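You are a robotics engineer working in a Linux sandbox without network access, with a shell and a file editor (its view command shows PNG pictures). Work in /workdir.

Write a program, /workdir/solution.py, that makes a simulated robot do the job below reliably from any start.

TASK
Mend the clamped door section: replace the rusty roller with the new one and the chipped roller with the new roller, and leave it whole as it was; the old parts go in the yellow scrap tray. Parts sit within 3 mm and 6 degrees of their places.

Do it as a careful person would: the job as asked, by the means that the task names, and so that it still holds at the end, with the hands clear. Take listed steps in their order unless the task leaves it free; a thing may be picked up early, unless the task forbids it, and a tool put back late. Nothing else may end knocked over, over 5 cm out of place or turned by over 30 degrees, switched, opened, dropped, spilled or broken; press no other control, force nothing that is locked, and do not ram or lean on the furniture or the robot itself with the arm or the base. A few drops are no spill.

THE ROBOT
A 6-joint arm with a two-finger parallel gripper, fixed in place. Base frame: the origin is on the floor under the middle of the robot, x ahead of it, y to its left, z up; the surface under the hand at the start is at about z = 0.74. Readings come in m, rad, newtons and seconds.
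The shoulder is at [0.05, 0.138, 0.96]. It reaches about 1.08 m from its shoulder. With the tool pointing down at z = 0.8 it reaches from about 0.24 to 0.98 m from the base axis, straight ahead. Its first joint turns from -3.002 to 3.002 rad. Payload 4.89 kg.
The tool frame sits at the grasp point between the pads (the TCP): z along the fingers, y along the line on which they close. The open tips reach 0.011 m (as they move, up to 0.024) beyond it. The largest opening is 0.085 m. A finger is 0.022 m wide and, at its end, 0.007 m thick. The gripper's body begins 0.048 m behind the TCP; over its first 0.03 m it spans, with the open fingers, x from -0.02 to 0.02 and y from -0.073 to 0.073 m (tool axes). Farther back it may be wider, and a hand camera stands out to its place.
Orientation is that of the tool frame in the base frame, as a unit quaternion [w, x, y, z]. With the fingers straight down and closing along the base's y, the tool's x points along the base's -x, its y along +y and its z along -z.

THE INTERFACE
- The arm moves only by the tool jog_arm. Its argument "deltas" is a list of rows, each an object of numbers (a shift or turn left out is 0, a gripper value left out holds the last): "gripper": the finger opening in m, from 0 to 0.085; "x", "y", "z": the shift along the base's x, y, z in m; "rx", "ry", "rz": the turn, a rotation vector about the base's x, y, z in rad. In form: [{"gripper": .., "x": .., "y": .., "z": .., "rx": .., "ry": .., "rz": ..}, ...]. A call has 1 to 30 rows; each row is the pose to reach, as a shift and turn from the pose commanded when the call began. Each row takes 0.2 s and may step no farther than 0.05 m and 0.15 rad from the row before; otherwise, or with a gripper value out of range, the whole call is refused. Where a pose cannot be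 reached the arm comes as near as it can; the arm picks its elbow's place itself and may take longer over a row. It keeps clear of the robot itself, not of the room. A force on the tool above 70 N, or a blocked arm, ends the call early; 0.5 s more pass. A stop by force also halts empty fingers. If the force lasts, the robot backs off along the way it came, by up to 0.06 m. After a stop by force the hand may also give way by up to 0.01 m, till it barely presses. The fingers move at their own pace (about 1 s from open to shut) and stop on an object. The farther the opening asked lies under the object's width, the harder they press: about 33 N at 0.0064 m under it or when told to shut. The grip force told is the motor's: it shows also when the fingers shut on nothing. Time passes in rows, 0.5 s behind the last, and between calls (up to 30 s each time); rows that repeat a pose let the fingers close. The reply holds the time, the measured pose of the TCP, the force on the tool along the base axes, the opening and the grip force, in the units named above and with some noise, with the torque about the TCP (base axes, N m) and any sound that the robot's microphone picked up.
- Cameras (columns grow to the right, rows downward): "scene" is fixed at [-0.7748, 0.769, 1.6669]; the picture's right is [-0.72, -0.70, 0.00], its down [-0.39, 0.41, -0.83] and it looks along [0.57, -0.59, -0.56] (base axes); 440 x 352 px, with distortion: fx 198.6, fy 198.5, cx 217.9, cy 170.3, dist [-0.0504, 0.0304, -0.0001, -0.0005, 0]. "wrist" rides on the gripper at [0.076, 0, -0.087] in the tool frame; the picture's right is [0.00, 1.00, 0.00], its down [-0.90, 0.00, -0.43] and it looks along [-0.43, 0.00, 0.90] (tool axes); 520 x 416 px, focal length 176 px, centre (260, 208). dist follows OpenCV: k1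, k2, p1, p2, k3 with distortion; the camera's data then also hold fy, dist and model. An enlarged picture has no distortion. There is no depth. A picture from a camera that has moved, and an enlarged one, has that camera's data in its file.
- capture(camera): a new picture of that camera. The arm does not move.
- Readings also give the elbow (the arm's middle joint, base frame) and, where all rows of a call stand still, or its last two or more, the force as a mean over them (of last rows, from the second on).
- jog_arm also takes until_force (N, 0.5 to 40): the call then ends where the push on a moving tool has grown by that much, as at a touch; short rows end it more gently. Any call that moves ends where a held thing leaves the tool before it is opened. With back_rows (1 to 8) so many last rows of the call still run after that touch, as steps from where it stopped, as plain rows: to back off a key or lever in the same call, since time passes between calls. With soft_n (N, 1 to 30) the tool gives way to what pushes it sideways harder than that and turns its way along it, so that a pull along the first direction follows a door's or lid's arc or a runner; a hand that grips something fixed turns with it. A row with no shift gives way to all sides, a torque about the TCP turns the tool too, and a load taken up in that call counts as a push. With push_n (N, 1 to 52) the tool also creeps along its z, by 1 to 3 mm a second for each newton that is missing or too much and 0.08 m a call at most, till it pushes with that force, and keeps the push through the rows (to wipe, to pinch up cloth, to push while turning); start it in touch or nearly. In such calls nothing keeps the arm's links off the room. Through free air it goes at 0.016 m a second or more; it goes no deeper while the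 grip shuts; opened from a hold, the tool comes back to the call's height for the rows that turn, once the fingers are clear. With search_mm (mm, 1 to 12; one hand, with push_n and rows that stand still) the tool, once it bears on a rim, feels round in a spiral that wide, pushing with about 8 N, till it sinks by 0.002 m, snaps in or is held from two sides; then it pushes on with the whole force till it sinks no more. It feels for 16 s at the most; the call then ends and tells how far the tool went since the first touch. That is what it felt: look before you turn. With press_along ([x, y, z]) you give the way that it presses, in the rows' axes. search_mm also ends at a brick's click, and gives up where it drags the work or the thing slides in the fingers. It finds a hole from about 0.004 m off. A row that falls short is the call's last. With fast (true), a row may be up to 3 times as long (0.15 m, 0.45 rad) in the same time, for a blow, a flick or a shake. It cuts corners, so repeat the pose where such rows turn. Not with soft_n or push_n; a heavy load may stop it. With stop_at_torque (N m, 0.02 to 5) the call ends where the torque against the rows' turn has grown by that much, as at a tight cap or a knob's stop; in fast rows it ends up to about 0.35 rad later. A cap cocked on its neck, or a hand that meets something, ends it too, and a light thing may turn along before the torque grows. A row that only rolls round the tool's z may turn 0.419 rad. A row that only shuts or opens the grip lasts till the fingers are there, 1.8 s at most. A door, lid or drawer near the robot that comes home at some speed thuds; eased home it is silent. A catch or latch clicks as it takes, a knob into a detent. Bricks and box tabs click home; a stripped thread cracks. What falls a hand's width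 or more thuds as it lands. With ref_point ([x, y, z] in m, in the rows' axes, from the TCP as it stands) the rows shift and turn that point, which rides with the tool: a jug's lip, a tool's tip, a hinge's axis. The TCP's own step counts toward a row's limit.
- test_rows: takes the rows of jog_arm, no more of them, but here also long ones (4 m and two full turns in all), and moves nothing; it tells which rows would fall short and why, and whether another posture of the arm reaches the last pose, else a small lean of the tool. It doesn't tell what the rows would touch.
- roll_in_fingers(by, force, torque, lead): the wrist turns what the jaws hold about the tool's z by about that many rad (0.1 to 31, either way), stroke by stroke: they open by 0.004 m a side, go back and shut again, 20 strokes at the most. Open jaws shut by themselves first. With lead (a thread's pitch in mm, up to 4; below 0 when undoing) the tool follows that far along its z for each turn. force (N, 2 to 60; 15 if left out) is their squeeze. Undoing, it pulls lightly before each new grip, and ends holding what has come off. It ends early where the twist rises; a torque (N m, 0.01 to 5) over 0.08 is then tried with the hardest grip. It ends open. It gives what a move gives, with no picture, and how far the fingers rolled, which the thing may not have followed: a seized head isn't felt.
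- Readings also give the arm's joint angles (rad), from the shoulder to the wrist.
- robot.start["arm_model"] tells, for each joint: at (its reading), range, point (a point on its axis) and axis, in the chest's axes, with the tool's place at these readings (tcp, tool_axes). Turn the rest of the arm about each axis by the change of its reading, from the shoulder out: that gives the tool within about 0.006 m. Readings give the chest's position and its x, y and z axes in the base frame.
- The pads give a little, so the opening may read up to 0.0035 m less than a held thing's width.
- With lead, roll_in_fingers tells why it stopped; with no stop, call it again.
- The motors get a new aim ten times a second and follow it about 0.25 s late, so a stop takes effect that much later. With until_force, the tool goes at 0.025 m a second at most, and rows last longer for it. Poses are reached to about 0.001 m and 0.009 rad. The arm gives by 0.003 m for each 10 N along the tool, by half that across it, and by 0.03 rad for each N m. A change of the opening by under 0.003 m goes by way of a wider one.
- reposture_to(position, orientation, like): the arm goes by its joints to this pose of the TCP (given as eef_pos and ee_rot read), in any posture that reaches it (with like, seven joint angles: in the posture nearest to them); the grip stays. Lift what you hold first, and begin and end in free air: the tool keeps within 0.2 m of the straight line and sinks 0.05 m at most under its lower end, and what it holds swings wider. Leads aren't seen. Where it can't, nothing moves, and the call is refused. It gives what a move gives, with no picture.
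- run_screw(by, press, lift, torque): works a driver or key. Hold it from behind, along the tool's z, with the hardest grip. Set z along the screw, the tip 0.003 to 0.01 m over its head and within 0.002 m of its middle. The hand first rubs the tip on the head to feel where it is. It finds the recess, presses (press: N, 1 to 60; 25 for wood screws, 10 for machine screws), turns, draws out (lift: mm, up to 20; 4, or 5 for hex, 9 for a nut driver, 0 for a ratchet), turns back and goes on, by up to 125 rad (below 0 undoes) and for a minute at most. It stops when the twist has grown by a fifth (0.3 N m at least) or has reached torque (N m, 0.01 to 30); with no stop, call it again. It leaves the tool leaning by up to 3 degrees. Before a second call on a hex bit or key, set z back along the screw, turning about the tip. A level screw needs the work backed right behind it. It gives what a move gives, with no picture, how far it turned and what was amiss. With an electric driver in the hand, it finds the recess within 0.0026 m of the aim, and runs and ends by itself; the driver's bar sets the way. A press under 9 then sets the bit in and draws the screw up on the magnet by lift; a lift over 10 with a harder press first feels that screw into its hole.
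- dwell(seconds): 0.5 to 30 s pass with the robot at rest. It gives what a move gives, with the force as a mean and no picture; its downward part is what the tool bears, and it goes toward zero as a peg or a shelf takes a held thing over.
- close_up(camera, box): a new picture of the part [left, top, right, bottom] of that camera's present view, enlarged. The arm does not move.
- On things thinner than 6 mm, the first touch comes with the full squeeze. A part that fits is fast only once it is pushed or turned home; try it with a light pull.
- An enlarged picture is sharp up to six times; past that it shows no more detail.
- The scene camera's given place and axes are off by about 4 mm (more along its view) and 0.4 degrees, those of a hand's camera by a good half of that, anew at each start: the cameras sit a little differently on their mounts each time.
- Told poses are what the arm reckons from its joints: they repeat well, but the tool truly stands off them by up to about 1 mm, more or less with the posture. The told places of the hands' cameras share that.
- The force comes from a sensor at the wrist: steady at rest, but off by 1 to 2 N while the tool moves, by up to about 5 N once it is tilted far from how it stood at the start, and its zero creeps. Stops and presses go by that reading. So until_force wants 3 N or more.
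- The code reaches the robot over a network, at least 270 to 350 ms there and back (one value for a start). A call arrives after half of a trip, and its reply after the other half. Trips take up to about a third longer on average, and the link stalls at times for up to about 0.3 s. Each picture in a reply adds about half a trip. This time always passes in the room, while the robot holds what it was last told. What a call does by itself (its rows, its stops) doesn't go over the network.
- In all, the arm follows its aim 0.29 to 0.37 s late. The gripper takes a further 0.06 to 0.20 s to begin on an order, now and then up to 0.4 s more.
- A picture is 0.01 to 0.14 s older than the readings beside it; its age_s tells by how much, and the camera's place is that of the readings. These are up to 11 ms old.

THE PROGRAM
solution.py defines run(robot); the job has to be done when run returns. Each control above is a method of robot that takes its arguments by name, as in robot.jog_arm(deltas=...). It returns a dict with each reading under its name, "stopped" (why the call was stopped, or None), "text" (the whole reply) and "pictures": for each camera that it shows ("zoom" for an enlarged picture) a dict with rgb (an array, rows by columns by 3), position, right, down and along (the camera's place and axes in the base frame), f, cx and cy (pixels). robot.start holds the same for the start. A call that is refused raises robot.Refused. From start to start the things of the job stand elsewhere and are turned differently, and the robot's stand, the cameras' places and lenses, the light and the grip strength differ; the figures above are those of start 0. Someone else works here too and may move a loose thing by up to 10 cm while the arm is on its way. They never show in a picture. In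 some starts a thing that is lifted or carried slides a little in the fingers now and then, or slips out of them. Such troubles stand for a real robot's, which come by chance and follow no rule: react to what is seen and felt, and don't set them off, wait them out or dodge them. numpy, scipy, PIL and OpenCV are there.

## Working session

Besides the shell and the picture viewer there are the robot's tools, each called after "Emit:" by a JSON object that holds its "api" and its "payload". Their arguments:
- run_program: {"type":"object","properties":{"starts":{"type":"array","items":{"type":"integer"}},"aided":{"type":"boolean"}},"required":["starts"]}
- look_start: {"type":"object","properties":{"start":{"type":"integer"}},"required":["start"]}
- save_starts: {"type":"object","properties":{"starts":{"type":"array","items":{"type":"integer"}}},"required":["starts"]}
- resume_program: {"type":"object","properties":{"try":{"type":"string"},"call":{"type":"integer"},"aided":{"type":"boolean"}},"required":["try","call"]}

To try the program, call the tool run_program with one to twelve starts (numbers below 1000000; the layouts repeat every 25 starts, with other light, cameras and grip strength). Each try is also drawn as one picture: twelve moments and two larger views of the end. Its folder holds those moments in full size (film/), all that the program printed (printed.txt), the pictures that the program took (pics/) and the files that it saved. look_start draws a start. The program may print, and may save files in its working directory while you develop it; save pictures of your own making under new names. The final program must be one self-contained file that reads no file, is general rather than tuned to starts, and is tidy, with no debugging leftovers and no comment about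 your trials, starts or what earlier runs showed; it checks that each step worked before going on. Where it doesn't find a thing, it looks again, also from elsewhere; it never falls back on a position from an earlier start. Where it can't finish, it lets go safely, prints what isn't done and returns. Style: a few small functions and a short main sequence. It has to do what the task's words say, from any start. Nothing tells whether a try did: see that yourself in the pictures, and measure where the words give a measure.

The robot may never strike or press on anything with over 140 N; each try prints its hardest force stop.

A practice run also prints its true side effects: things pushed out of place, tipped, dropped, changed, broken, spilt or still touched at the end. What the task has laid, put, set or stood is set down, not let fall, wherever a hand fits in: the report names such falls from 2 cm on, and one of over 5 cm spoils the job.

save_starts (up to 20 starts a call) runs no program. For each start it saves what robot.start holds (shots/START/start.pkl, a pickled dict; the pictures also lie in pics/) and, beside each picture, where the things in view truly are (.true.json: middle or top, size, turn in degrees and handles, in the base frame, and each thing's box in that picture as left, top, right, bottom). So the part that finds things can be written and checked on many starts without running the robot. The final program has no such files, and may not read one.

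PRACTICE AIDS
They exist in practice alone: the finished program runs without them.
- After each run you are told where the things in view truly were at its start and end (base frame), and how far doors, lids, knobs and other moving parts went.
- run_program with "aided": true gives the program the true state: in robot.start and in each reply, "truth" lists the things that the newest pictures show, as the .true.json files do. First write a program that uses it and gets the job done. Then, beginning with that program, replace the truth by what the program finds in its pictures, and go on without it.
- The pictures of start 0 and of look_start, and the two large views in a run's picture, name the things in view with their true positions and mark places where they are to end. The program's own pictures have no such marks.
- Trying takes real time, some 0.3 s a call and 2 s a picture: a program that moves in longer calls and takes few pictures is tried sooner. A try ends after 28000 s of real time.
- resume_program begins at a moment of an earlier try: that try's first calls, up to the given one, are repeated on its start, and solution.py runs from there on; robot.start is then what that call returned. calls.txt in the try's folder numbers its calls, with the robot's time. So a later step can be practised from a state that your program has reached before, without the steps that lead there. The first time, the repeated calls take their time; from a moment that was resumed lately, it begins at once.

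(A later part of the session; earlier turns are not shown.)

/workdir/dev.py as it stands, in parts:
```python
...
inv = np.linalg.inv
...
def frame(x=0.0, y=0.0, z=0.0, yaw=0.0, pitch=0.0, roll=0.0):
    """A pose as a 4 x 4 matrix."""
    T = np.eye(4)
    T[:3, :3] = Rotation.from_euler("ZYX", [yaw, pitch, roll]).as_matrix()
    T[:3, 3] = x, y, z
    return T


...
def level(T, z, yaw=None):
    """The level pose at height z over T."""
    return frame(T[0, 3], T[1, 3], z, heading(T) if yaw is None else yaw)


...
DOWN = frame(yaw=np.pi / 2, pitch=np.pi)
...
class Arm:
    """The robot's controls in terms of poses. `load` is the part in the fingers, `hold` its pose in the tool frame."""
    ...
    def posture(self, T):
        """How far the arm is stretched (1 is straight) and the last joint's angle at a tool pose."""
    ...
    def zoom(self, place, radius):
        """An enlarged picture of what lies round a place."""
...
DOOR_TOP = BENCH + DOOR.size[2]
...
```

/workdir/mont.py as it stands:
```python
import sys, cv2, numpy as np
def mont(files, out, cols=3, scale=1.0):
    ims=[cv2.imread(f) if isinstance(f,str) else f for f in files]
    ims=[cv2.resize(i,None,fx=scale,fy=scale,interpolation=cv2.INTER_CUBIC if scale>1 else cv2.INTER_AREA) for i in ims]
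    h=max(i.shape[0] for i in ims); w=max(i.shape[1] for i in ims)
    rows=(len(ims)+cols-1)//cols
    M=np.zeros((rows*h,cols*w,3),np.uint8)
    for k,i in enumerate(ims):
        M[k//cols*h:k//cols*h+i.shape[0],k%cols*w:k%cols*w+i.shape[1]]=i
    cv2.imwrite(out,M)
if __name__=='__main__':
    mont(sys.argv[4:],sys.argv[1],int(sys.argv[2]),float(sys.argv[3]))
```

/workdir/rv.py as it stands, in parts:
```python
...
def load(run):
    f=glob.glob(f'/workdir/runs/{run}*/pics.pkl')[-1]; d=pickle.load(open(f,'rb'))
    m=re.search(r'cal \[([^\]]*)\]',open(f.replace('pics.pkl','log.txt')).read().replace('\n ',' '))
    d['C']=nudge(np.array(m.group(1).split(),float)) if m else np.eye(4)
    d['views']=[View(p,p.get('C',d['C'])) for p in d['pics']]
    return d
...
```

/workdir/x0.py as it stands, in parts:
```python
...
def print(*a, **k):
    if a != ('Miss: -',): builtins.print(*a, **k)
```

Emit:
{"api": "run_program", "payload": {"starts": [210,211,212,213,214,215,216,217,218,219]}}

```text
start 210: the program ran to its end; ended at 565 s after 236 calls; force stops 0; side effects: none; picture: runs/049_start210/film.png
truly, at the start (base frame, m): new roller middle [0.457, 0.899, 0.749], turned -75.0 degrees; new roller middle [0.556, 0.735, 0.749], turned 123.0 degrees; cover strip middle [0.605, 0.576, 0.799], turned -45.0 degrees; rusty roller middle [0.48, 0.686, 0.777], turned -45.0 degrees; yellow scrap tray top [0.848, 0.319, 0.744], turned -40.0 degrees
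truly, at the end (base frame, m): new roller middle [0.481, 0.686, 0.777], turned -45.0 degrees; new roller middle [0.714, 0.452, 0.777], turned -45.0 degrees; cover strip middle [0.605, 0.576, 0.799], turned -45.0 degrees; rusty roller middle [0.871, 0.343, 0.753], turned -40.0 degrees; chipped roller middle [0.831, 0.296, 0.753], turned -40.0 degrees; yellow scrap tray top [0.848, 0.319, 0.744], turned -40.0 degrees; new roller wheel middle [0.471, 0.676, 0.777], turned to -3.5 degrees (shut 0.0, open 360.0); end block middle [0.29, 0.92, 0.752], turned -42.0 degrees; grease tub middle [0.481, 1.032, 0.775], turned -33.0 degrees; leaflet middle [0.847, 0.767, 0.875], turned -51.0 degrees; new roller wheel middle [0.705, 0.443, 0.777], turned to 15.8 degrees (shut 0.0, open 360.0); axle cap middle [0.308, 0.986, 0.747], turned -45.0 degrees
truly, parts that move: chipped roller wheel turns from 0 (shut) to 360 (open) degrees: 0 at the start, 0 to 0 on the way, 0 at the end; rusty roller wheel turns from 0 (shut) to 360 (open) degrees: 0 at the start, 0 to 0 on the way, 0 at the end; new roller wheel turns from 0 (shut) to 360 (open) degrees: 0 at the start, -3.5 to 0.1 on the way, -3.5 at the end; new roller wheel turns from 0 (shut) to 360 (open) degrees: 0 at the start, 0 to 0 on the way, 0 at the end; new roller wheel turns from 0 (shut) to 360 (open) degrees: 0 at the start, 0 to 0 on the way, 0 at the end; new roller wheel turns from 0 (shut) to 360 (open) degrees: -3.4 at the start, -3.4 to -3.4 on the way, -3.4 at the end; new roller wheel turns from 0 (shut) to 360 (open) degrees: -3.5 at the start, -3.5 to -3.5 on the way, -3.5 at the end; new roller wheel turns from 0 (shut) to 360 (open) degrees: -0.1 at the start, -0.1 to -0.1 on the way, -0.1 at the end
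The door section is mended.

start 211: the program ran to its end; ended at 651 s after 305 calls; force stops 0; side effects: wr rivet is still touched; picture: runs/049_start211/film.png
truly, at the start (base frame, m): new roller middle [0.716, -0.117, 0.749], turned 15.0 degrees; new roller middle [0.823, -0.049, 0.749], turned 77.0 degrees; cover strip middle [0.585, -0.32, 0.799], turned -90.0 degrees; rusty roller middle [0.574, -0.155, 0.777], turned -90.0 degrees; chipped roller middle [0.574, -0.485, 0.777], turned -90.0 degrees; yellow scrap tray top [0.515, -0.673, 0.744], turned -115.0 degrees; end block middle [0.606, 0.145, 0.752], turned -87.0 degrees; side plate middle [0.526, 0.255, 0.751], turned -90.0 degrees; spacer ring middle [0.598, 0.205, 0.744], turned -90.0 degrees; plate rest middle [0.526, 0.255, 0.745], turned -90.0 degrees; axle cap middle [0.665, 0.18, 0.747], turned -90.0 degrees; grooved wheel middle [0.608, 0.27, 0.746], turned -90.0 degrees; knurled nut middle [0.674, 0.238, 0.746], turned -90.0 degrees; rusty roller wheel middle [0.561, -0.155, 0.777], turned to 0.0 degrees (shut 0.0, open 360.0); flanged bush middle [0.598, 0.335, 0.747], turned -90.0 degrees; sweeper brush middle [0.67, 0.31, 0.751], turned -94.0 degrees
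truly, at the end (base frame, m): new roller middle [0.575, -0.155, 0.777], turned -90.0 degrees; new roller middle [0.823, -0.049, 0.749], turned 77.0 degrees; push rivet middle [0.455, -0.053, 0.844], turned 4.0 degrees; push rivet middle [0.585, -0.485, 0.784], turned -90.0 degrees; cover strip middle [0.35, -0.321, 0.747], turned -91.0 degrees; rusty roller middle [0.546, -0.685, 0.753], turned -115.0 degrees; chipped roller middle [0.574, -0.485, 0.777], turned -90.0 degrees; yellow scrap tray top [0.515, -0.673, 0.744], turned -115.0 degrees; new roller wheel middle [0.561, -0.155, 0.777], turned to 12.4 degrees (shut 0.0, open 360.0); end block middle [0.606, 0.145, 0.752], turned -87.0 degrees; spacer ring middle [0.598, 0.205, 0.744], turned -90.0 degrees; side plate middle [0.526, 0.255, 0.751], turned -90.0 degrees; plate rest middle [0.526, 0.255, 0.745], turned -90.0 degrees; axle cap middle [0.665, 0.18, 0.747], turned -90.0 degrees; grooved wheel middle [0.608, 0.27, 0.746], turned -90.0 degrees; knurled nut middle [0.674, 0.238, 0.746], turned -90.0 degrees
truly, parts that move: rusty roller wheel turns from 0 (shut) to 360 (open) degrees: 0 at the start, -9.3 to 0 on the way, -9.3 at the end; chipped roller wheel turns from 0 (shut) to 360 (open) degrees: 0 at the start, 0 to 0 on the way, 0 at the end; new roller wheel turns from 0 (shut) to 360 (open) degrees: 0 at the start, -0.1 to 12.4 on the way, 12.4 at the end; new roller wheel turns from 0 (shut) to 360 (open) degrees: 0 at the start, 0 to 0 on the way, 0 at the end; new roller wheel turns from 0 (shut) to 360 (open) degrees: 0 at the start, 0 to 0 on the way, 0 at the end
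Miss: the cover strip slipped out of the fingers
Miss: the rusty roller slipped out of the fingers
Miss: the rusty roller is not where it was
Miss: the rivet slipped out of the fingers
Miss: the arm fell short
Miss: the arm fell short
Miss: the arm fell short
Miss: the arm fell short
Miss: the arm fell short
Miss: the arm fell short
Miss: the arm fell short
Miss: the arm fell short
Miss: the arm fell short
Miss: the arm fell short
Miss: the arm fell short
Miss: the arm fell short
Miss: the arm fell short
Miss: the arm fell short
Miss: the arm fell short
Miss: the arm fell short
Miss: the arm fell short
Miss: the arm fell short
Miss: the arm fell short
Not done: push its rivet home; draw the chipped roller's rivet; put the chipped roller in the tray; slide a new roller in; push its rivet home; put the cover strip back

start 212: the program ran to its end; ended at 547 s after 240 calls; force stops 0; side effects: none; picture: runs/049_start212/film.png
truly, at the start (base frame, m): new roller middle [0.586, 0.736, 0.749], turned -12.0 degrees; new roller middle [0.478, 0.523, 0.749], turned -8.0 degrees; cover strip middle [0.64, 0.541, 0.799], turned -45.0 degrees; rusty roller middle [0.516, 0.65, 0.777], turned -45.0 degrees; chipped roller middle [0.749, 0.417, 0.777], turned -45.0 degrees; yellow scrap tray top [0.862, 0.33, 0.744], turned -41.0 degrees; new roller wheel middle [0.476, 0.51, 0.749], turned to 0.0 degrees (shut 0.0, open 360.0); rusty roller wheel middle [0.506, 0.641, 0.777], turned to 0.0 degrees (shut 0.0, open 360.0); chipped roller wheel middle [0.74, 0.407, 0.777], turned to 0.0 degrees (shut 0.0, open 360.0)
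truly, at the end (base frame, m): new roller middle [0.516, 0.65, 0.777], turned -45.0 degrees; new roller middle [0.749, 0.417, 0.777], turned -45.0 degrees; cover strip middle [0.64, 0.541, 0.799], turned -45.0 degrees; rusty roller middle [0.884, 0.355, 0.753], turned -41.0 degrees; chipped roller middle [0.841, 0.307, 0.753], turned -41.0 degrees; yellow scrap tray top [0.862, 0.33, 0.744], turned -41.0 degrees; new roller wheel middle [0.74, 0.408, 0.777], turned to -0.1 degrees (shut 0.0, open 360.0); rusty roller wheel middle [0.875, 0.345, 0.753], turned to 0.0 degrees (shut 0.0, open 360.0); chipped roller wheel middle [0.833, 0.296, 0.753], turned to 0.0 degrees (shut 0.0, open 360.0); yellow scrap tray middle [0.862, 0.33, 0.755], turned -41.0 degrees; leaflet middle [0.797, 0.767, 0.875], turned -39.0 degrees; new roller wheel middle [0.507, 0.641, 0.777], turned to 3.9 degrees (shut 0.0, open 360.0)
truly, parts that move: new roller wheel turns from 0 (shut) to 360 (open) degrees: 0 at the start, -0.1 to 0 on the way, -0.1 at the end; rusty roller wheel turns from 0 (shut) to 360 (open) degrees: 0 at the start, 0 to 0 on the way, 0 at the end; chipped roller wheel turns from 0 (shut) to 360 (open) degrees: 0 at the start, 0 to 0 on the way, 0 at the end; new roller wheel turns from 0 (shut) to 360 (open) degrees: 0 at the start, 0 to 0 on the way, 0 at the end; new roller wheel turns from 0 (shut) to 360 (open) degrees: 0 at the start, 0 to 0 on the way, 0 at the end; new roller wheel turns from 0 (shut) to 360 (open) degrees: 0.1 at the start, 0.1 to 0.1 on the way, 0.1 at the end; new roller wheel turns from 0 (shut) to 360 (open) degrees: 0.1 at the start, 0.1 to 0.1 on the way, 0.1 at the end; new roller wheel turns from 0 (shut) to 360 (open) degrees: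 0.1 at the start, 0.1 to 0.1 on the way, 0.1 at the end
The door section is mended.

start 213: the program ran to its end; ended at 645 s after 289 calls; force stops 0; side effects: none; picture: runs/049_start213/film.png
truly, at the start (base frame, m): new roller middle [0.438, 0.792, 0.749], turned -75.0 degrees; new roller middle [0.379, 0.466, 0.749], turned -32.0 degrees; cover strip middle [0.605, 0.435, 0.799], turned -45.0 degrees; rusty roller middle [0.48, 0.544, 0.777], turned -45.0 degrees; chipped roller middle [0.714, 0.311, 0.777], turned -45.0 degrees; yellow scrap tray top [0.881, 0.251, 0.744], turned -43.0 degrees; new roller wheel middle [0.372, 0.455, 0.749], turned to 0.0 degrees (shut 0.0, open 360.0); rusty roller wheel middle [0.471, 0.535, 0.777], turned to 0.0 degrees (shut 0.0, open 360.0); end block middle [0.29, 0.779, 0.752], turned -42.0 degrees; new roller wheel middle [0.425, 0.788, 0.749], turned to 0.0 degrees (shut 0.0, open 360.0)
truly, at the end (base frame, m): new roller middle [0.714, 0.311, 0.777], turned -45.0 degrees; new roller middle [0.481, 0.544, 0.777], turned -45.0 degrees; cover strip middle [0.605, 0.435, 0.799], turned -45.0 degrees; rusty roller middle [0.905, 0.275, 0.753], turned -42.0 degrees; chipped roller middle [0.861, 0.228, 0.753], turned -43.0 degrees; yellow scrap tray top [0.881, 0.251, 0.744], turned -43.0 degrees; new roller wheel middle [0.471, 0.534, 0.777], turned to 2.0 degrees (shut 0.0, open 360.0); leaflet middle [0.795, 0.593, 0.875], turned -39.0 degrees; end block middle [0.29, 0.779, 0.752], turned -42.0 degrees; grease tub middle [0.481, 0.891, 0.775], turned -33.0 degrees; new roller wheel middle [0.705, 0.301, 0.777], turned to -0.4 degrees (shut 0.0, open 360.0); axle cap middle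 [0.308, 0.845, 0.747], turned -45.0 degrees
truly, parts that move: new roller wheel turns from 0 (shut) to 360 (open) degrees: 0 at the start, 0 to 0 on the way, 0 at the end; rusty roller wheel turns from 0 (shut) to 360 (open) degrees: 0 at the start, 0 to 0 on the way, 0 at the end; new roller wheel turns from 0 (shut) to 360 (open) degrees: 0 at the start, 0 to 0 on the way, 0 at the end; new roller wheel turns from 0 (shut) to 360 (open) degrees: 0 at the start, -0.1 to 2 on the way, 2 at the end; chipped roller wheel turns from 0 (shut) to 360 (open) degrees: 0 at the start, 0 to 0 on the way, 0 at the end; new roller wheel turns from 0 (shut) to 360 (open) degrees: -0.1 at the start, -0.1 to -0.1 on the way, -0.1 at the end; new roller wheel turns from 0 (shut) to 360 (open) degrees: -0.3 at the start, -0.3 to -0.3 on the way, -0.3 at the end; new roller wheel turns from 0 (shut) to 360 (open) degrees: -0 at the start, -0 to -0 on the way, -0 at the end
Miss: the new roller slipped out of the fingers
Miss: the new roller slipped out of the fingers
Miss: the new roller slipped out of the fingers
The door section is mended.

start 214: the program ran to its end; ended at 547 s after 234 calls; force stops 0; side effects: none; picture: runs/049_start214/film.png
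truly, at the start (base frame, m): new roller middle [0.6, 0.579, 0.749], turned 161.0 degrees; new roller middle [0.553, 0.696, 0.749], turned -127.0 degrees; cover strip middle [0.64, 0.4, 0.799], turned -45.0 degrees; rusty roller middle [0.516, 0.509, 0.777], turned -45.0 degrees; chipped roller middle [0.749, 0.275, 0.777], turned -45.0 degrees; yellow scrap tray top [0.787, 0.105, 0.744], turned -48.0 degrees; rusty roller wheel middle [0.506, 0.499, 0.777], turned to 0.0 degrees (shut 0.0, open 360.0); chipped roller wheel middle [0.74, 0.266, 0.777], turned to 0.0 degrees (shut 0.0, open 360.0)
truly, at the end (base frame, m): new roller middle [0.749, 0.276, 0.777], turned -45.0 degrees; new roller middle [0.516, 0.509, 0.777], turned -45.0 degrees; cover strip middle [0.64, 0.4, 0.799], turned -45.0 degrees; rusty roller middle [0.811, 0.128, 0.753], turned -47.0 degrees; chipped roller middle [0.765, 0.085, 0.753], turned -48.0 degrees; yellow scrap tray top [0.787, 0.105, 0.744], turned -48.0 degrees; new roller wheel middle [0.506, 0.5, 0.777], turned to -10.8 degrees (shut 0.0, open 360.0); end block middle [0.326, 0.743, 0.752], turned -42.0 degrees; grease tub middle [0.516, 0.856, 0.775], turned -33.0 degrees; new roller wheel middle [0.739, 0.266, 0.777], turned to 20.8 degrees (shut 0.0, open 360.0); axle cap middle [0.343, 0.81, 0.747], turned -45.0 degrees
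truly, parts that move: rusty roller wheel turns from 0 (shut) to 360 (open) degrees: 0 at the start, 0 to 0 on the way, 0 at the end; chipped roller wheel turns from 0 (shut) to 360 (open) degrees: 0 at the start, 0 to 0 on the way, 0 at the end; new roller wheel turns from 0 (shut) to 360 (open) degrees: 0 at the start, 0 to 0 on the way, 0 at the end; new roller wheel turns from 0 (shut) to 360 (open) degrees: 0 at the start, 0 to 0 on the way, 0 at the end; new roller wheel turns from 0 (shut) to 360 (open) degrees: 0 at the start, -11 to 20.8 on the way, -10.8 at the end; new roller wheel turns from 0 (shut) to 360 (open) degrees: -11 at the start, -11 to -11 on the way, -11 at the end; new roller wheel turns from 0 (shut) to 360 (open) degrees: -10.8 at the start, -10.8 to -10.8 on the way, -10.8 at the end; new roller wheel turns from 0 (shut) to 360 (open) degrees: 20.8 at the start, 20.8 to 20.8 on the way, 20.8 at the end
The door section is mended.

start 215: the program ran to its end; ended at 579 s after 258 calls; force stops 0; side effects: none; picture: runs/049_start215/film.png
truly, at the start (base frame, m): new roller middle [0.481, 0.797, 0.749], turned 109.0 degrees; new roller middle [0.633, 0.682, 0.749], turned -164.0 degrees; cover strip middle [0.711, 0.47, 0.799], turned -45.0 degrees; rusty roller middle [0.587, 0.579, 0.777], turned -45.0 degrees; chipped roller middle [0.82, 0.346, 0.777], turned -45.0 degrees; yellow scrap tray top [0.89, 0.162, 0.744], turned -33.0 degrees; rusty roller wheel middle [0.577, 0.57, 0.777], turned to 0.0 degrees (shut 0.0, open 360.0)
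truly, at the end (base frame, m): new roller middle [0.82, 0.347, 0.777], turned -45.0 degrees; new roller middle [0.586, 0.58, 0.777], turned -45.0 degrees; cover strip middle [0.711, 0.47, 0.799], turned -45.0 degrees; rusty roller middle [0.908, 0.192, 0.753], turned -33.0 degrees; chipped roller middle [0.874, 0.137, 0.753], turned -33.0 degrees; yellow scrap tray top [0.89, 0.162, 0.744], turned -33.0 degrees; new roller wheel middle [0.81, 0.337, 0.777], turned to 7.6 degrees (shut 0.0, open 360.0); rusty roller wheel middle [0.901, 0.181, 0.753], turned to 0.0 degrees (shut 0.0, open 360.0); yellow scrap tray middle [0.89, 0.162, 0.755], turned -33.0 degrees; chipped roller wheel middle [0.866, 0.126, 0.753], turned to 0.0 degrees (shut 0.0, open 360.0); leaflet middle [0.941, 0.629, 0.875], turned -40.0 degrees; new roller wheel middle [0.577, 0.571, 0.777], turned to -7.9 degrees (shut 0.0, open 360.0)
truly, parts that move: rusty roller wheel turns from 0 (shut) to 360 (open) degrees: 0 at the start, 0 to 0 on the way, 0 at the end; chipped roller wheel turns from 0 (shut) to 360 (open) degrees: 0 at the start, 0 to 0 on the way, 0 at the end; new roller wheel turns from 0 (shut) to 360 (open) degrees: 0 at the start, -8 to 7.6 on the way, 7.6 at the end; new roller wheel turns from 0 (shut) to 360 (open) degrees: 0 at the start, 0 to 0 on the way, 0 at the end; new roller wheel turns from 0 (shut) to 360 (open) degrees: 0 at the start, 0 to 0 on the way, 0 at the end; new roller wheel turns from 0 (shut) to 360 (open) degrees: -8 at the start, -8 to -8 on the way, -8 at the end; new roller wheel turns from 0 (shut) to 360 (open) degrees: -7.9 at the start, -7.9 to -7.9 on the way, -7.9 at the end; new roller wheel turns from 0 (shut) to 360 (open) degrees: 7.6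 at the start, 7.6 to 7.6 on the way, 7.6 at the end
Miss: the new roller has slid in the fingers
The door section is mended.

start 216: the program ran to its end; ended at 595 s after 265 calls; force stops 0; side effects: none; picture: runs/049_start216/film.png
truly, at the start (base frame, m): new roller middle [0.322, 0.693, 0.749], turned -110.0 degrees; new roller middle [0.501, 0.688, 0.749], turned -91.0 degrees; cover strip middle [0.569, 0.4, 0.799], turned -45.0 degrees; rusty roller middle [0.445, 0.509, 0.777], turned -45.0 degrees; chipped roller middle [0.678, 0.275, 0.777], turned -45.0 degrees; yellow scrap tray top [0.889, 0.198, 0.744], turned -25.0 degrees; rusty roller wheel middle [0.436, 0.499, 0.777], turned to 0.0 degrees (shut 0.0, open 360.0); new roller wheel middle [0.31, 0.698, 0.749], turned to 0.0 degrees (shut 0.0, open 360.0)
truly, at the end (base frame, m): new roller middle [0.679, 0.276, 0.777], turned 135.0 degrees; new roller middle [0.445, 0.509, 0.777], turned -45.0 degrees; cover strip middle [0.569, 0.4, 0.799], turned -45.0 degrees; rusty roller middle [0.901, 0.224, 0.753], turned -26.0 degrees; chipped roller middle [0.874, 0.166, 0.753], turned -26.0 degrees; yellow scrap tray top [0.889, 0.198, 0.744], turned -25.0 degrees; new roller wheel middle [0.435, 0.5, 0.777], turned to -6.0 degrees (shut 0.0, open 360.0); end block middle [0.255, 0.743, 0.752], turned -42.0 degrees; grease tub middle [0.445, 0.856, 0.775], turned -33.0 degrees; new roller wheel middle [0.669, 0.266, 0.777], turned to -0.2 degrees (shut 0.0, open 360.0); leaflet middle [0.812, 0.642, 0.875], turned -44.0 degrees; axle cap middle [0.272, 0.81, 0.747], turned -45.0 degrees
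truly, parts that move: rusty roller wheel turns from 0 (shut) to 360 (open) degrees: 0 at the start, 0 to 0 on the way, -0 at the end; new roller wheel turns from 0 (shut) to 360 (open) degrees: 0 at the start, -6 to 0.8 on the way, -0.2 at the end; chipped roller wheel turns from 0 (shut) to 360 (open) degrees: 0 at the start, 0 to 0 on the way, 0 at the end; new roller wheel turns from 0 (shut) to 360 (open) degrees: 0 at the start, 0 to 0 on the way, 0 at the end; new roller wheel turns from 0 (shut) to 360 (open) degrees: 0 at the start, 0 to 0 on the way, 0 at the end; new roller wheel turns from 0 (shut) to 360 (open) degrees: -0 at the start, -0 to -0 on the way, -0 at the end; new roller wheel turns from 0 (shut) to 360 (open) degrees: -0 at the start, -0 to -0 on the way, -0 at the end; new roller wheel turns from 0 (shut) to 360 (open) degrees: -0 at the start, -0 to -0 on the way, -0 at the end
Miss: the new roller slipped out of the fingers
The door section is mended.

start 217: the program ran to its end; ended at 544 s after 231 calls; force stops 0; side effects: none; picture: runs/049_start217/film.png
truly, at the start (base frame, m): new roller middle [0.425, 0.759, 0.749], turned 87.0 degrees; new roller middle [0.306, 0.842, 0.749], turned 162.0 degrees; cover strip middle [0.534, 0.506, 0.799], turned -45.0 degrees; rusty roller middle [0.41, 0.615, 0.777], turned -45.0 degrees; chipped roller middle [0.643, 0.381, 0.777], turned -45.0 degrees; yellow scrap tray top [0.804, 0.285, 0.744], turned -45.0 degrees; rusty roller wheel middle [0.4, 0.605, 0.777], turned to 0.0 degrees (shut 0.0, open 360.0); end block middle [0.22, 0.849, 0.752], turned -42.0 degrees; side plate middle [0.086, 0.87, 0.751], turned -45.0 degrees
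truly, at the end (base frame, m): new roller middle [0.41, 0.615, 0.777], turned -45.0 degrees; new roller middle [0.643, 0.382, 0.777], turned -45.0 degrees; cover strip middle [0.534, 0.506, 0.799], turned -45.0 degrees; rusty roller middle [0.827, 0.309, 0.753], turned -45.0 degrees; chipped roller middle [0.782, 0.264, 0.753], turned -45.0 degrees; yellow scrap tray top [0.804, 0.285, 0.744], turned -45.0 degrees; new roller wheel middle [0.4, 0.606, 0.777], turned to 1.7 degrees (shut 0.0, open 360.0); leaflet middle [0.729, 0.651, 0.875], turned -38.0 degrees; end block middle [0.22, 0.849, 0.752], turned -42.0 degrees; grease tub middle [0.41, 0.962, 0.775], turned -33.0 degrees; new roller wheel middle [0.633, 0.372, 0.777], turned to -0.2 degrees (shut 0.0, open 360.0); axle cap middle [0.237, 0.916, 0.747], turned -45.0 degrees
truly, parts that move: rusty roller wheel turns from 0 (shut) to 360 (open) degrees: 0 at the start, 0 to 0 on the way, -0 at the end; chipped roller wheel turns from 0 (shut) to 360 (open) degrees: 0 at the start, 0 to 0 on the way, 0 at the end; new roller wheel turns from 0 (shut) to 360 (open) degrees: 0 at the start, -0.4 to 1.7 on the way, 1.7 at the end; new roller wheel turns from 0 (shut) to 360 (open) degrees: 0 at the start, 0 to 0 on the way, 0 at the end; new roller wheel turns from 0 (shut) to 360 (open) degrees: 0 at the start, 0 to 0 on the way, 0 at the end; new roller wheel turns from 0 (shut) to 360 (open) degrees: 1.7 at the start, 1.7 to 1.7 on the way, 1.7 at the end; new roller wheel turns from 0 (shut) to 360 (open) degrees: -0.2 at the start, -0.2 to -0.2 on the way, -0.2 at the end
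The door section is mended.

start 218: the program ran to its end; ended at 866 s after 369 calls; force stops 0; side effects: none; picture: runs/049_start218/film.png
truly, at the start (base frame, m): new roller middle [0.446, 0.776, 0.749], turned -88.0 degrees; new roller middle [0.58, 0.737, 0.749], turned -38.0 degrees; cover strip middle [0.64, 0.541, 0.799], turned -45.0 degrees; rusty roller middle [0.516, 0.65, 0.777], turned -45.0 degrees; chipped roller middle [0.749, 0.417, 0.777], turned -45.0 degrees; yellow scrap tray top [0.943, 0.298, 0.744], turned -22.0 degrees; rusty roller wheel middle [0.506, 0.641, 0.777], turned to 0.0 degrees (shut 0.0, open 360.0); chipped roller wheel middle [0.74, 0.407, 0.777], turned to 0.0 degrees (shut 0.0, open 360.0); new roller wheel middle [0.432, 0.775, 0.749], turned to 0.0 degrees (shut 0.0, open 360.0)
truly, at the end (base frame, m): new roller middle [0.75, 0.417, 0.777], turned 135.0 degrees; new roller middle [0.516, 0.65, 0.777], turned -45.0 degrees; cover strip middle [0.64, 0.541, 0.799], turned -45.0 degrees; rusty roller middle [0.954, 0.326, 0.753], turned -22.0 degrees; chipped roller middle [0.931, 0.268, 0.753], turned -22.0 degrees; yellow scrap tray top [0.943, 0.298, 0.744], turned -22.0 degrees; new roller wheel middle [0.74, 0.407, 0.777], turned to -3.0 degrees (shut 0.0, open 360.0); rusty roller wheel middle [0.949, 0.313, 0.753], turned to -0.0 degrees (shut 0.0, open 360.0); yellow scrap tray middle [0.943, 0.298, 0.755], turned -22.0 degrees; chipped roller wheel middle [0.926, 0.255, 0.753], turned to 0.0 degrees (shut 0.0, open 360.0); new roller wheel middle [0.507, 0.641, 0.777], turned to -0.1 degrees (shut 0.0, open 360.0); leaflet middle [0.875, 0.784, 0.875], turned -48.0 degrees
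truly, parts that move: rusty roller wheel turns from 0 (shut) to 360 (open) degrees: 0 at the start, 0 to 0 on the way, -0 at the end; chipped roller wheel turns from 0 (shut) to 360 (open) degrees: 0 at the start, 0 to 0 on the way, 0 at the end; new roller wheel turns from 0 (shut) to 360 (open) degrees: 0 at the start, -8.6 to 0.1 on the way, -3 at the end; new roller wheel turns from 0 (shut) to 360 (open) degrees: 0 at the start, 0 to 0 on the way, -0 at the end; new roller wheel turns from 0 (shut) to 360 (open) degrees: 0 at the start, 0 to 0 on the way, 0 at the end; new roller wheel turns from 0 (shut) to 360 (open) degrees: -0 at the start, -0 to -0 on the way, -0 at the end; new roller wheel turns from 0 (shut) to 360 (open) degrees: -0 at the start, -0 to -0 on the way, -0 at the end; new roller wheel turns from 0 (shut) to 360 (open) degrees: -0 at the start, -0 to -0 on the way, -0 at the end
Miss: the new roller slipped out of the fingers
Miss: the cover strip slipped out of the fingers
Miss: the cover strip slipped out of the fingers
Miss: the cover strip slipped out of the fingers
The door section is mended.

start 219: the program ran to its end; ended at 511 s after 294 calls; force stops 0; side effects: none; picture: runs/049_start219/film.png
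truly, at the start (base frame, m): new roller middle [0.374, 0.697, 0.749], turned 58.0 degrees; cover strip middle [0.64, 0.4, 0.799], turned -45.0 degrees; rusty roller middle [0.516, 0.509, 0.777], turned -45.0 degrees; yellow scrap tray top [0.932, 0.292, 0.744], turned -52.0 degrees; rusty roller wheel middle [0.506, 0.499, 0.777], turned to 0.0 degrees (shut 0.0, open 360.0); new roller wheel middle [0.386, 0.69, 0.749], turned to 0.0 degrees (shut 0.0, open 360.0); end block middle [0.325, 0.744, 0.752], turned -42.0 degrees
truly, at the end (base frame, m): new roller middle [0.374, 0.697, 0.749], turned 58.0 degrees; new roller middle [0.514, 0.606, 0.749], turned -53.0 degrees; push rivet middle [0.383, 0.572, 0.763], turned -45.0 degrees; push rivet middle [0.756, 0.283, 0.784], turned -45.0 degrees; cover strip middle [0.477, 0.236, 0.747], turned -45.0 degrees; rusty roller middle [0.312, 0.396, 0.749], turned -110.0 degrees; chipped roller middle [0.749, 0.276, 0.777], turned -45.0 degrees; yellow scrap tray top [0.932, 0.292, 0.744], turned -52.0 degrees; leaflet middle [0.788, 0.616, 0.875], turned -36.0 degrees; chipped roller wheel middle [0.74, 0.266, 0.777], turned to 0.0 degrees (shut 0.0, open 360.0); new roller wheel middle [0.503, 0.598, 0.749], turned to 0.0 degrees (shut 0.0, open 360.0); yellow scrap tray middle [0.932, 0.292, 0.755], turned -52.0 degrees
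truly, parts that move: rusty roller wheel turns from 0 (shut) to 360 (open) degrees: 0 at the start, -2.1 to 0 on the way, -2.1 at the end; new roller wheel turns from 0 (shut) to 360 (open) degrees: 0 at the start, 0 to 0 on the way, 0 at the end; chipped roller wheel turns from 0 (shut) to 360 (open) degrees: 0 at the start, 0 to 0 on the way, 0 at the end; new roller wheel turns from 0 (shut) to 360 (open) degrees: 0 at the start, 0 to 0 on the way, 0 at the end; new roller wheel turns from 0 (shut) to 360 (open) degrees: 0 at the start, 0 to 0 on the way, 0 at the end
Miss: the rusty roller slipped out of the fingers
Miss: there is no room for the fingers at the rusty roller
Miss: there is no room for the fingers at the rusty roller
Miss: there is no room for the fingers at the rusty roller
Miss: there is no room for the fingers at the rusty roller
Miss: there is no room for the fingers at the rusty roller
Miss: there is no room for the fingers at the rusty roller
Miss: there is no room for the fingers at the rusty roller
Miss: there is no room for the fingers at the rusty roller
Miss: there is no room for the fingers at the rusty roller
Not done: put the rusty roller in the tray; slide a new roller in; push its rivet home; draw the chipped roller's rivet; put the chipped roller in the tray; slide a new roller in; push its rivet home; put the cover strip back
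```

View /workdir/runs/049_start211/film.png

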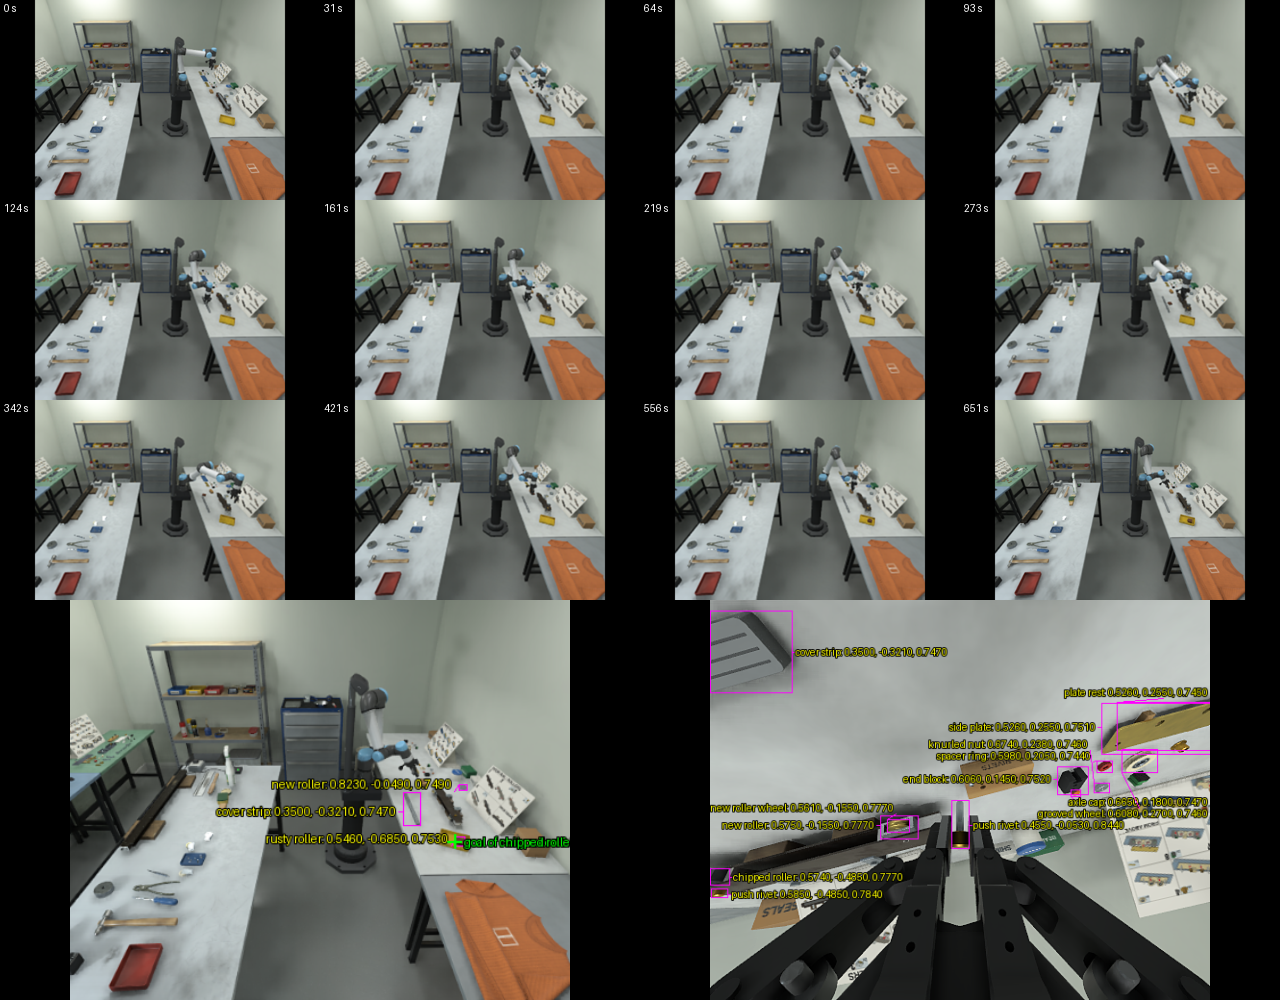

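```bash
cd /workdir; sed -n 225,275p runs/049_start211/calls.txt | cut -c1-220; ls runs/049_start211/pics | tail -8; ls runs/049_start219/pics | tail -30 | tr '\n' ' '
```

```text
225 508.7 s jog_arm
226 510.3 s jog_arm
227 511.7 s jog_arm
228 517.1 s jog_arm
229 519.0 s jog_arm
230 519.4 s close_up
231 522.6 s jog_arm
232 524.2 s jog_arm
233 524.6 s close_up
234 526.2 s jog_arm
235 529.4 s jog_arm
236 531.6 s jog_arm
237 532.0 s close_up
238 533.9 s jog_arm
239 536.1 s jog_arm
240 537.5 s jog_arm
241 537.9 s close_up
242 543.6 s jog_arm
243 545.5 s jog_arm
244 547.1 s jog_arm
245 549.2 s jog_arm
246 550.7 s jog_arm
247 556.1 s jog_arm
248 558.2 s jog_arm
249 561.0 s jog_arm
250 563.3 s jog_arm
251 565.9 s jog_arm
252 568.0 s jog_arm
253 569.5 s jog_arm
254 571.5 s jog_arm
255 571.9 s close_up
256 574.1 s jog_arm
257 574.4 s close_up
258 576.0 s jog_arm
259 578.4 s jog_arm
260 578.8 s close_up
261 580.7 s jog_arm
262 581.1 s close_up
263 585.5 s jog_arm
264 587.2 s jog_arm
265 592.6 s jog_arm
266 594.7 s jog_arm
267 597.0 s jog_arm
268 598.4 s jog_arm
269 602.5 s jog_arm
270 603.9 s jog_arm
271 605.2 s jog_arm
272 606.6 s jog_arm
273 607.8 s jog_arm
274 609.2 s jog_arm
275 610.5 s jog_arm
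298_zoom.json
298_zoom.png
300_zoom.json
300_zoom.png
303_zoom.json
303_zoom.png
305_zoom.json
305_zoom.png
306_zoom.json 306_zoom.png 308_zoom.json 308_zoom.png 312_zoom.json 312_zoom.png 314_zoom.json 314_zoom.png 316_zoom.json 316_zoom.png 318_zoom.json 318_zoom.png 320_zoom.json 320_zoom.png 322_zoom.json 322_zoom.png 324_zoom.json 324_zoom.png 326_zoom.json 326_zoom.png 329_zoom.json 329_zoom.png 331_zoom.json 331_zoom.png 333_zoom.json 333_zoom.png 335_zoom.json 335_zoom.png 337_zoom.json 337_zoom.png 
```

```bash
cd /workdir; cat > e12.py <<'EOF'

def run(robot):
    s = robot.start
    print(s['text'][:900])
    r = robot.jog_arm(deltas=[{}])
    print(r['eef_pos'], r['ee_rot'], r['joint angles'])
EOF
cat dev.py e12.py > solution.py; python3 - <<'EOF'
import pickle,glob
d=pickle.load(open('/workdir/shots/11/start.pkl','rb')) if glob.glob('/workdir/shots/11/start.pkl') else None
print(d and (d['arm_model'],d['chest position']))
EOF
cat runs/049_start211/pics/305_zoom.json | cut -c1-600
```

```text
({'at': [-0.15725, 0.14539, 0.0, 1.66103, 1.80764, 1.56992, -0.15411], 'range': [[-2.96706, 2.96706], [-1.65806, 1.95477], [0.0, 0.0], [0.03491, 2.86234], [-1.15192, 4.76475], [-2.96706, 2.96706], [-3.05433, 3.05433]], 'point': [[0.06, 0.0, 0.0], [0.0816, 0.1363, 0.0], [0.0816, 0.1363, 0.0], [0.1219, -0.0027, 0.4205], [0.4984, -0.0624, 0.329], [0.5183, 0.063, 0.329], [0.6172, 0.0475, 0.2291]], 'axis': [[0.0, 0.0, 1.0], [0.1565, 0.9877, 0.0], [0.0, 0.0, 0.0], [0.1565, 0.9877, 0.0], [-0.1565, -0.9877, 0.0], [-0.9877, 0.1565, -0.0013], [0.0014, 0.0006, -1.0]], 'slides': [False, False, False, False, False, False, False], 'tcp': [0.6174, 0.0475, 0.0871], 'tool_axes': [[-1.0, 0.0031, -0.0014], [0.0031, 1.0, 0.0006], [0.0014, 0.0006, -1.0]]}, [0.0001, 0.0001, 0.9599])
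{"position": [0.3883, -0.2593, 1.1272], "right": [0.0032, 1.0, 0.0013], "down": [0.901, -0.0034, 0.4338], "along": [0.4338, -0.0003, -0.901], "f": 390.1, "cx": 260.0, "cy": 309.1, "age_s": 0.054}
```

Emit:
{"api": "resume_program", "payload": {"try": "runs/049_start211", "call": 270}}

```text
start 211: the program ran to its end; ended at 605 s after 1 calls; force stops 0; side effects: wr rivet is still touched; picture: runs/050_start211/film.png
truly, at the start (base frame, m): new roller middle [0.716, -0.117, 0.749], turned 15.0 degrees; new roller middle [0.823, -0.049, 0.749], turned 77.0 degrees; cover strip middle [0.585, -0.32, 0.799], turned -90.0 degrees; rusty roller middle [0.574, -0.155, 0.777], turned -90.0 degrees; chipped roller middle [0.574, -0.485, 0.777], turned -90.0 degrees; yellow scrap tray top [0.515, -0.673, 0.744], turned -115.0 degrees; end block middle [0.606, 0.145, 0.752], turned -87.0 degrees; side plate middle [0.526, 0.255, 0.751], turned -90.0 degrees; spacer ring middle [0.598, 0.205, 0.744], turned -90.0 degrees; plate rest middle [0.526, 0.255, 0.745], turned -90.0 degrees; axle cap middle [0.665, 0.18, 0.747], turned -90.0 degrees; grooved wheel middle [0.608, 0.27, 0.746], turned -90.0 degrees; knurled nut middle [0.674, 0.238, 0.746], turned -90.0 degrees; rusty roller wheel middle [0.561, -0.155, 0.777], turned to 0.0 degrees (shut 0.0, open 360.0); flanged bush middle [0.598, 0.335, 0.747], turned -90.0 degrees; sweeper brush middle [0.67, 0.31, 0.751], turned -94.0 degrees
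truly, at the end (base frame, m): new roller middle [0.575, -0.155, 0.777], turned -90.0 degrees; new roller middle [0.823, -0.049, 0.749], turned 77.0 degrees; push rivet middle [0.455, -0.053, 0.844], turned 4.0 degrees; push rivet middle [0.585, -0.485, 0.784], turned -90.0 degrees; cover strip middle [0.35, -0.321, 0.747], turned -91.0 degrees; rusty roller middle [0.546, -0.685, 0.753], turned -115.0 degrees; chipped roller middle [0.574, -0.485, 0.777], turned -90.0 degrees; yellow scrap tray top [0.515, -0.673, 0.744], turned -115.0 degrees; new roller wheel middle [0.561, -0.155, 0.777], turned to 12.4 degrees (shut 0.0, open 360.0); end block middle [0.606, 0.145, 0.752], turned -87.0 degrees; spacer ring middle [0.598, 0.205, 0.744], turned -90.0 degrees; side plate middle [0.526, 0.255, 0.751], turned -90.0 degrees; plate rest middle [0.526, 0.255, 0.745], turned -90.0 degrees; axle cap middle [0.665, 0.18, 0.747], turned -90.0 degrees; grooved wheel middle [0.608, 0.27, 0.746], turned -90.0 degrees; knurled nut middle [0.674, 0.238, 0.746], turned -90.0 degrees
truly, parts that move: rusty roller wheel turns from 0 (shut) to 360 (open) degrees: 0 at the start, -9.3 to 0 on the way, -9.3 at the end; chipped roller wheel turns from 0 (shut) to 360 (open) degrees: 0 at the start, 0 to 0 on the way, 0 at the end; new roller wheel turns from 0 (shut) to 360 (open) degrees: 12.4 at the start, 12.4 to 12.4 on the way, 12.4 at the end
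clock: 603.9
eef_pos: [0.4401, -0.0547, 0.8671]
ee_rot: [0.279, 0.111, 0.951, 0.074]
force: [-0.2, -0.6, 0.2]
torque: [0.08, -0.03, 0.07]
gripper_width: 0.0136
finger_force: 43.4
joint angles: [-0.833, -0.127, 0.0, 2.787, 3.016, 1.096, -0.515]
elbow: [0.0289, 0.0439, 1.382]
joints allow a turn about the tool's z of: [3.491, -2.443]
chest position: [-0.0, 0.0001, 0.9598]
chest axes: [[1.0, 0.0, 0.0], [0.0, 1.0, 0.0], [0.0, 0.0, 1.0]]
[0.4401, -0.0547, 0.8671] [0.279, 0.111, 0.951, 0.074] [-0.833, -0.127, 0.0, 2.787, 3.016, 1.096, -0.515]
```

```bash
cd /workdir; cat > t54.py <<'EOF'
from dev import *
import pickle
s=pickle.load(open('shots/11/start.pkl','rb'))
arm=Arm(SimpleNamespace(start=s))
T=frame(0.4401,-0.0547,0.8671); T[:3,:3]=Rotation.from_quat(np.roll([0.279,0.111,0.951,0.074],-1)).as_matrix()
print('stuck',arm.posture(T))
D=frame(0.585,-0.32,DOOR_TOP,-np.pi/2)
grip = frame(pitch=0.7) @ frame(-0.006, 0, 0.0188, -np.pi / 2) @ DOWN
hold=inv(grip)@ frame(0.0055, 0, 0.0009, pitch=np.radians(81)) @ frame(yaw=-np.pi / 2)
for name,xy in (('seat',(-0.165,0)),('seat2',(0.165,0)),('stand',(-0.28,-0.05)),('stand',(-0.28,-0.1)),('lane',(-0.28,-0.13)),('lane',(-0.165,-0.13)),('lane',(0,-0.13))):
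    print(name,xy,[np.round(arm.posture(level(D@frame(*xy),z)@inv(hold)),2).tolist() for z in (0.78,0.82,0.87)])
print('down, along the front')
for y in (-0.13,-0.2,-0.26,-0.29):
    print(y,[round(arm.posture(level(D@frame(x,y),0.85)@DOWN)[0],2) for x in (-0.4,-0.3,-0.2,0,0.2)],[round(arm.posture(level(D@frame(x,y),1.04)@DOWN)[0],2) for x in (-0.4,-0.3,-0.2,0,0.2)])
EOF
python3 t54.py; python3 - <<'EOF'
import cv2,glob,numpy as np,sys
sys.path.insert(0,'/workdir')
from mont import mont
fs=sorted(glob.glob('/workdir/runs/049_start219/pics/*zoom.png'))
print(len(fs),[f.split('/')[-1][:3] for f in fs])
ims=[]
for f in fs[9:21]:
    im=cv2.imread(f)[::-1,::-1].copy(); cv2.putText(im,f.split('/')[-1][:3],(5,18),0,0.6,(255,0,255),2); ims.append(im)
mont(ims,'/workdir/v/m.png',4,0.75)
EOF
```

```text
stuck (np.float64(0.1802920874509108), np.float64(-0.5157364874999875))
seat (-0.165, 0) [[0.34, -0.64], [0.33, -0.64], [0.34, -0.64]]
seat2 (0.165, 0) [[0.6, -1.06], [0.6, -1.06], [0.6, -1.06]]
stand (-0.28, -0.05) [[0.24, -0.47], [0.23, -0.47], [0.24, -0.47]]
stand (-0.28, -0.1) [[0.17, -0.58], [0.16, -0.58], [0.17, -0.58]]
lane (-0.28, -0.13) [[0.12, -0.69], [0.11, -0.69], [0.13, -0.69]]
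lane (-0.165, -0.13) [[0.17, -1.02], [0.17, -1.02], [0.19, -1.02]]
lane (0, -0.13) [[0.33, -1.25], [0.33, -1.25], [0.34, -1.25]]
down, along the front
-0.13 [np.float64(0.38), np.float64(0.37), np.float64(0.39), np.float64(0.5), np.float64(0.68)] [np.float64(0.52), np.float64(0.52), np.float64(0.53), np.float64(0.62), np.float64(0.77)]
-0.2 [np.float64(0.3), np.float64(0.29), np.float64(0.31), np.float64(0.44), np.float64(0.63)] [np.float64(0.47), np.float64(0.46), np.float64(0.48), np.float64(0.57), np.float64(0.73)]
-0.26 [np.float64(0.24), np.float64(0.23), np.float64(0.25), np.float64(0.39), np.float64(0.6)] [np.float64(0.43), np.float64(0.43), np.float64(0.44), np.float64(0.53), np.float64(0.7)]
-0.29 [np.float64(0.21), np.float64(0.2), np.float64(0.22), np.float64(0.37), np.float64(0.58)] [np.float64(0.42), np.float64(0.41), np.float64(0.42), np.float64(0.52), np.float64(0.68)]
125 ['003', '006', '009', '011', '014', '018', '022', '024', '027', '064', '066', '081', '083', '085', '088', '090', '092', '095', '097', '099', '102', '104', '106', '110', '112', '114', '116', '119', '121', '123', '125', '128', '130', '132', '134', '138', '140', '142', '145', '147', '149', '151', '154', '156', '158', '160', '162', '165', '168', '170', '173', '175', '177', '179', '181', '184', '186', '188', '190', '192', '196', '198', '200', '202', '204', '207', '209', '211', '213', '215', '217', '220', '222', '225', '227', '229', '232', '234', '236', '238', '240', '242', '244', '247', '249', '251', '254', '256', '258', '261', '263', '265', '267', '269', '271', '273', '275', '278', '280', '283', '285', '287', '289', '291', '294', '296', '298', '300', '302', '304', '306', '308', '312', '314', '316', '318', '320', '322', '324', '326', '329', '331', '333', '335', '337']
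```

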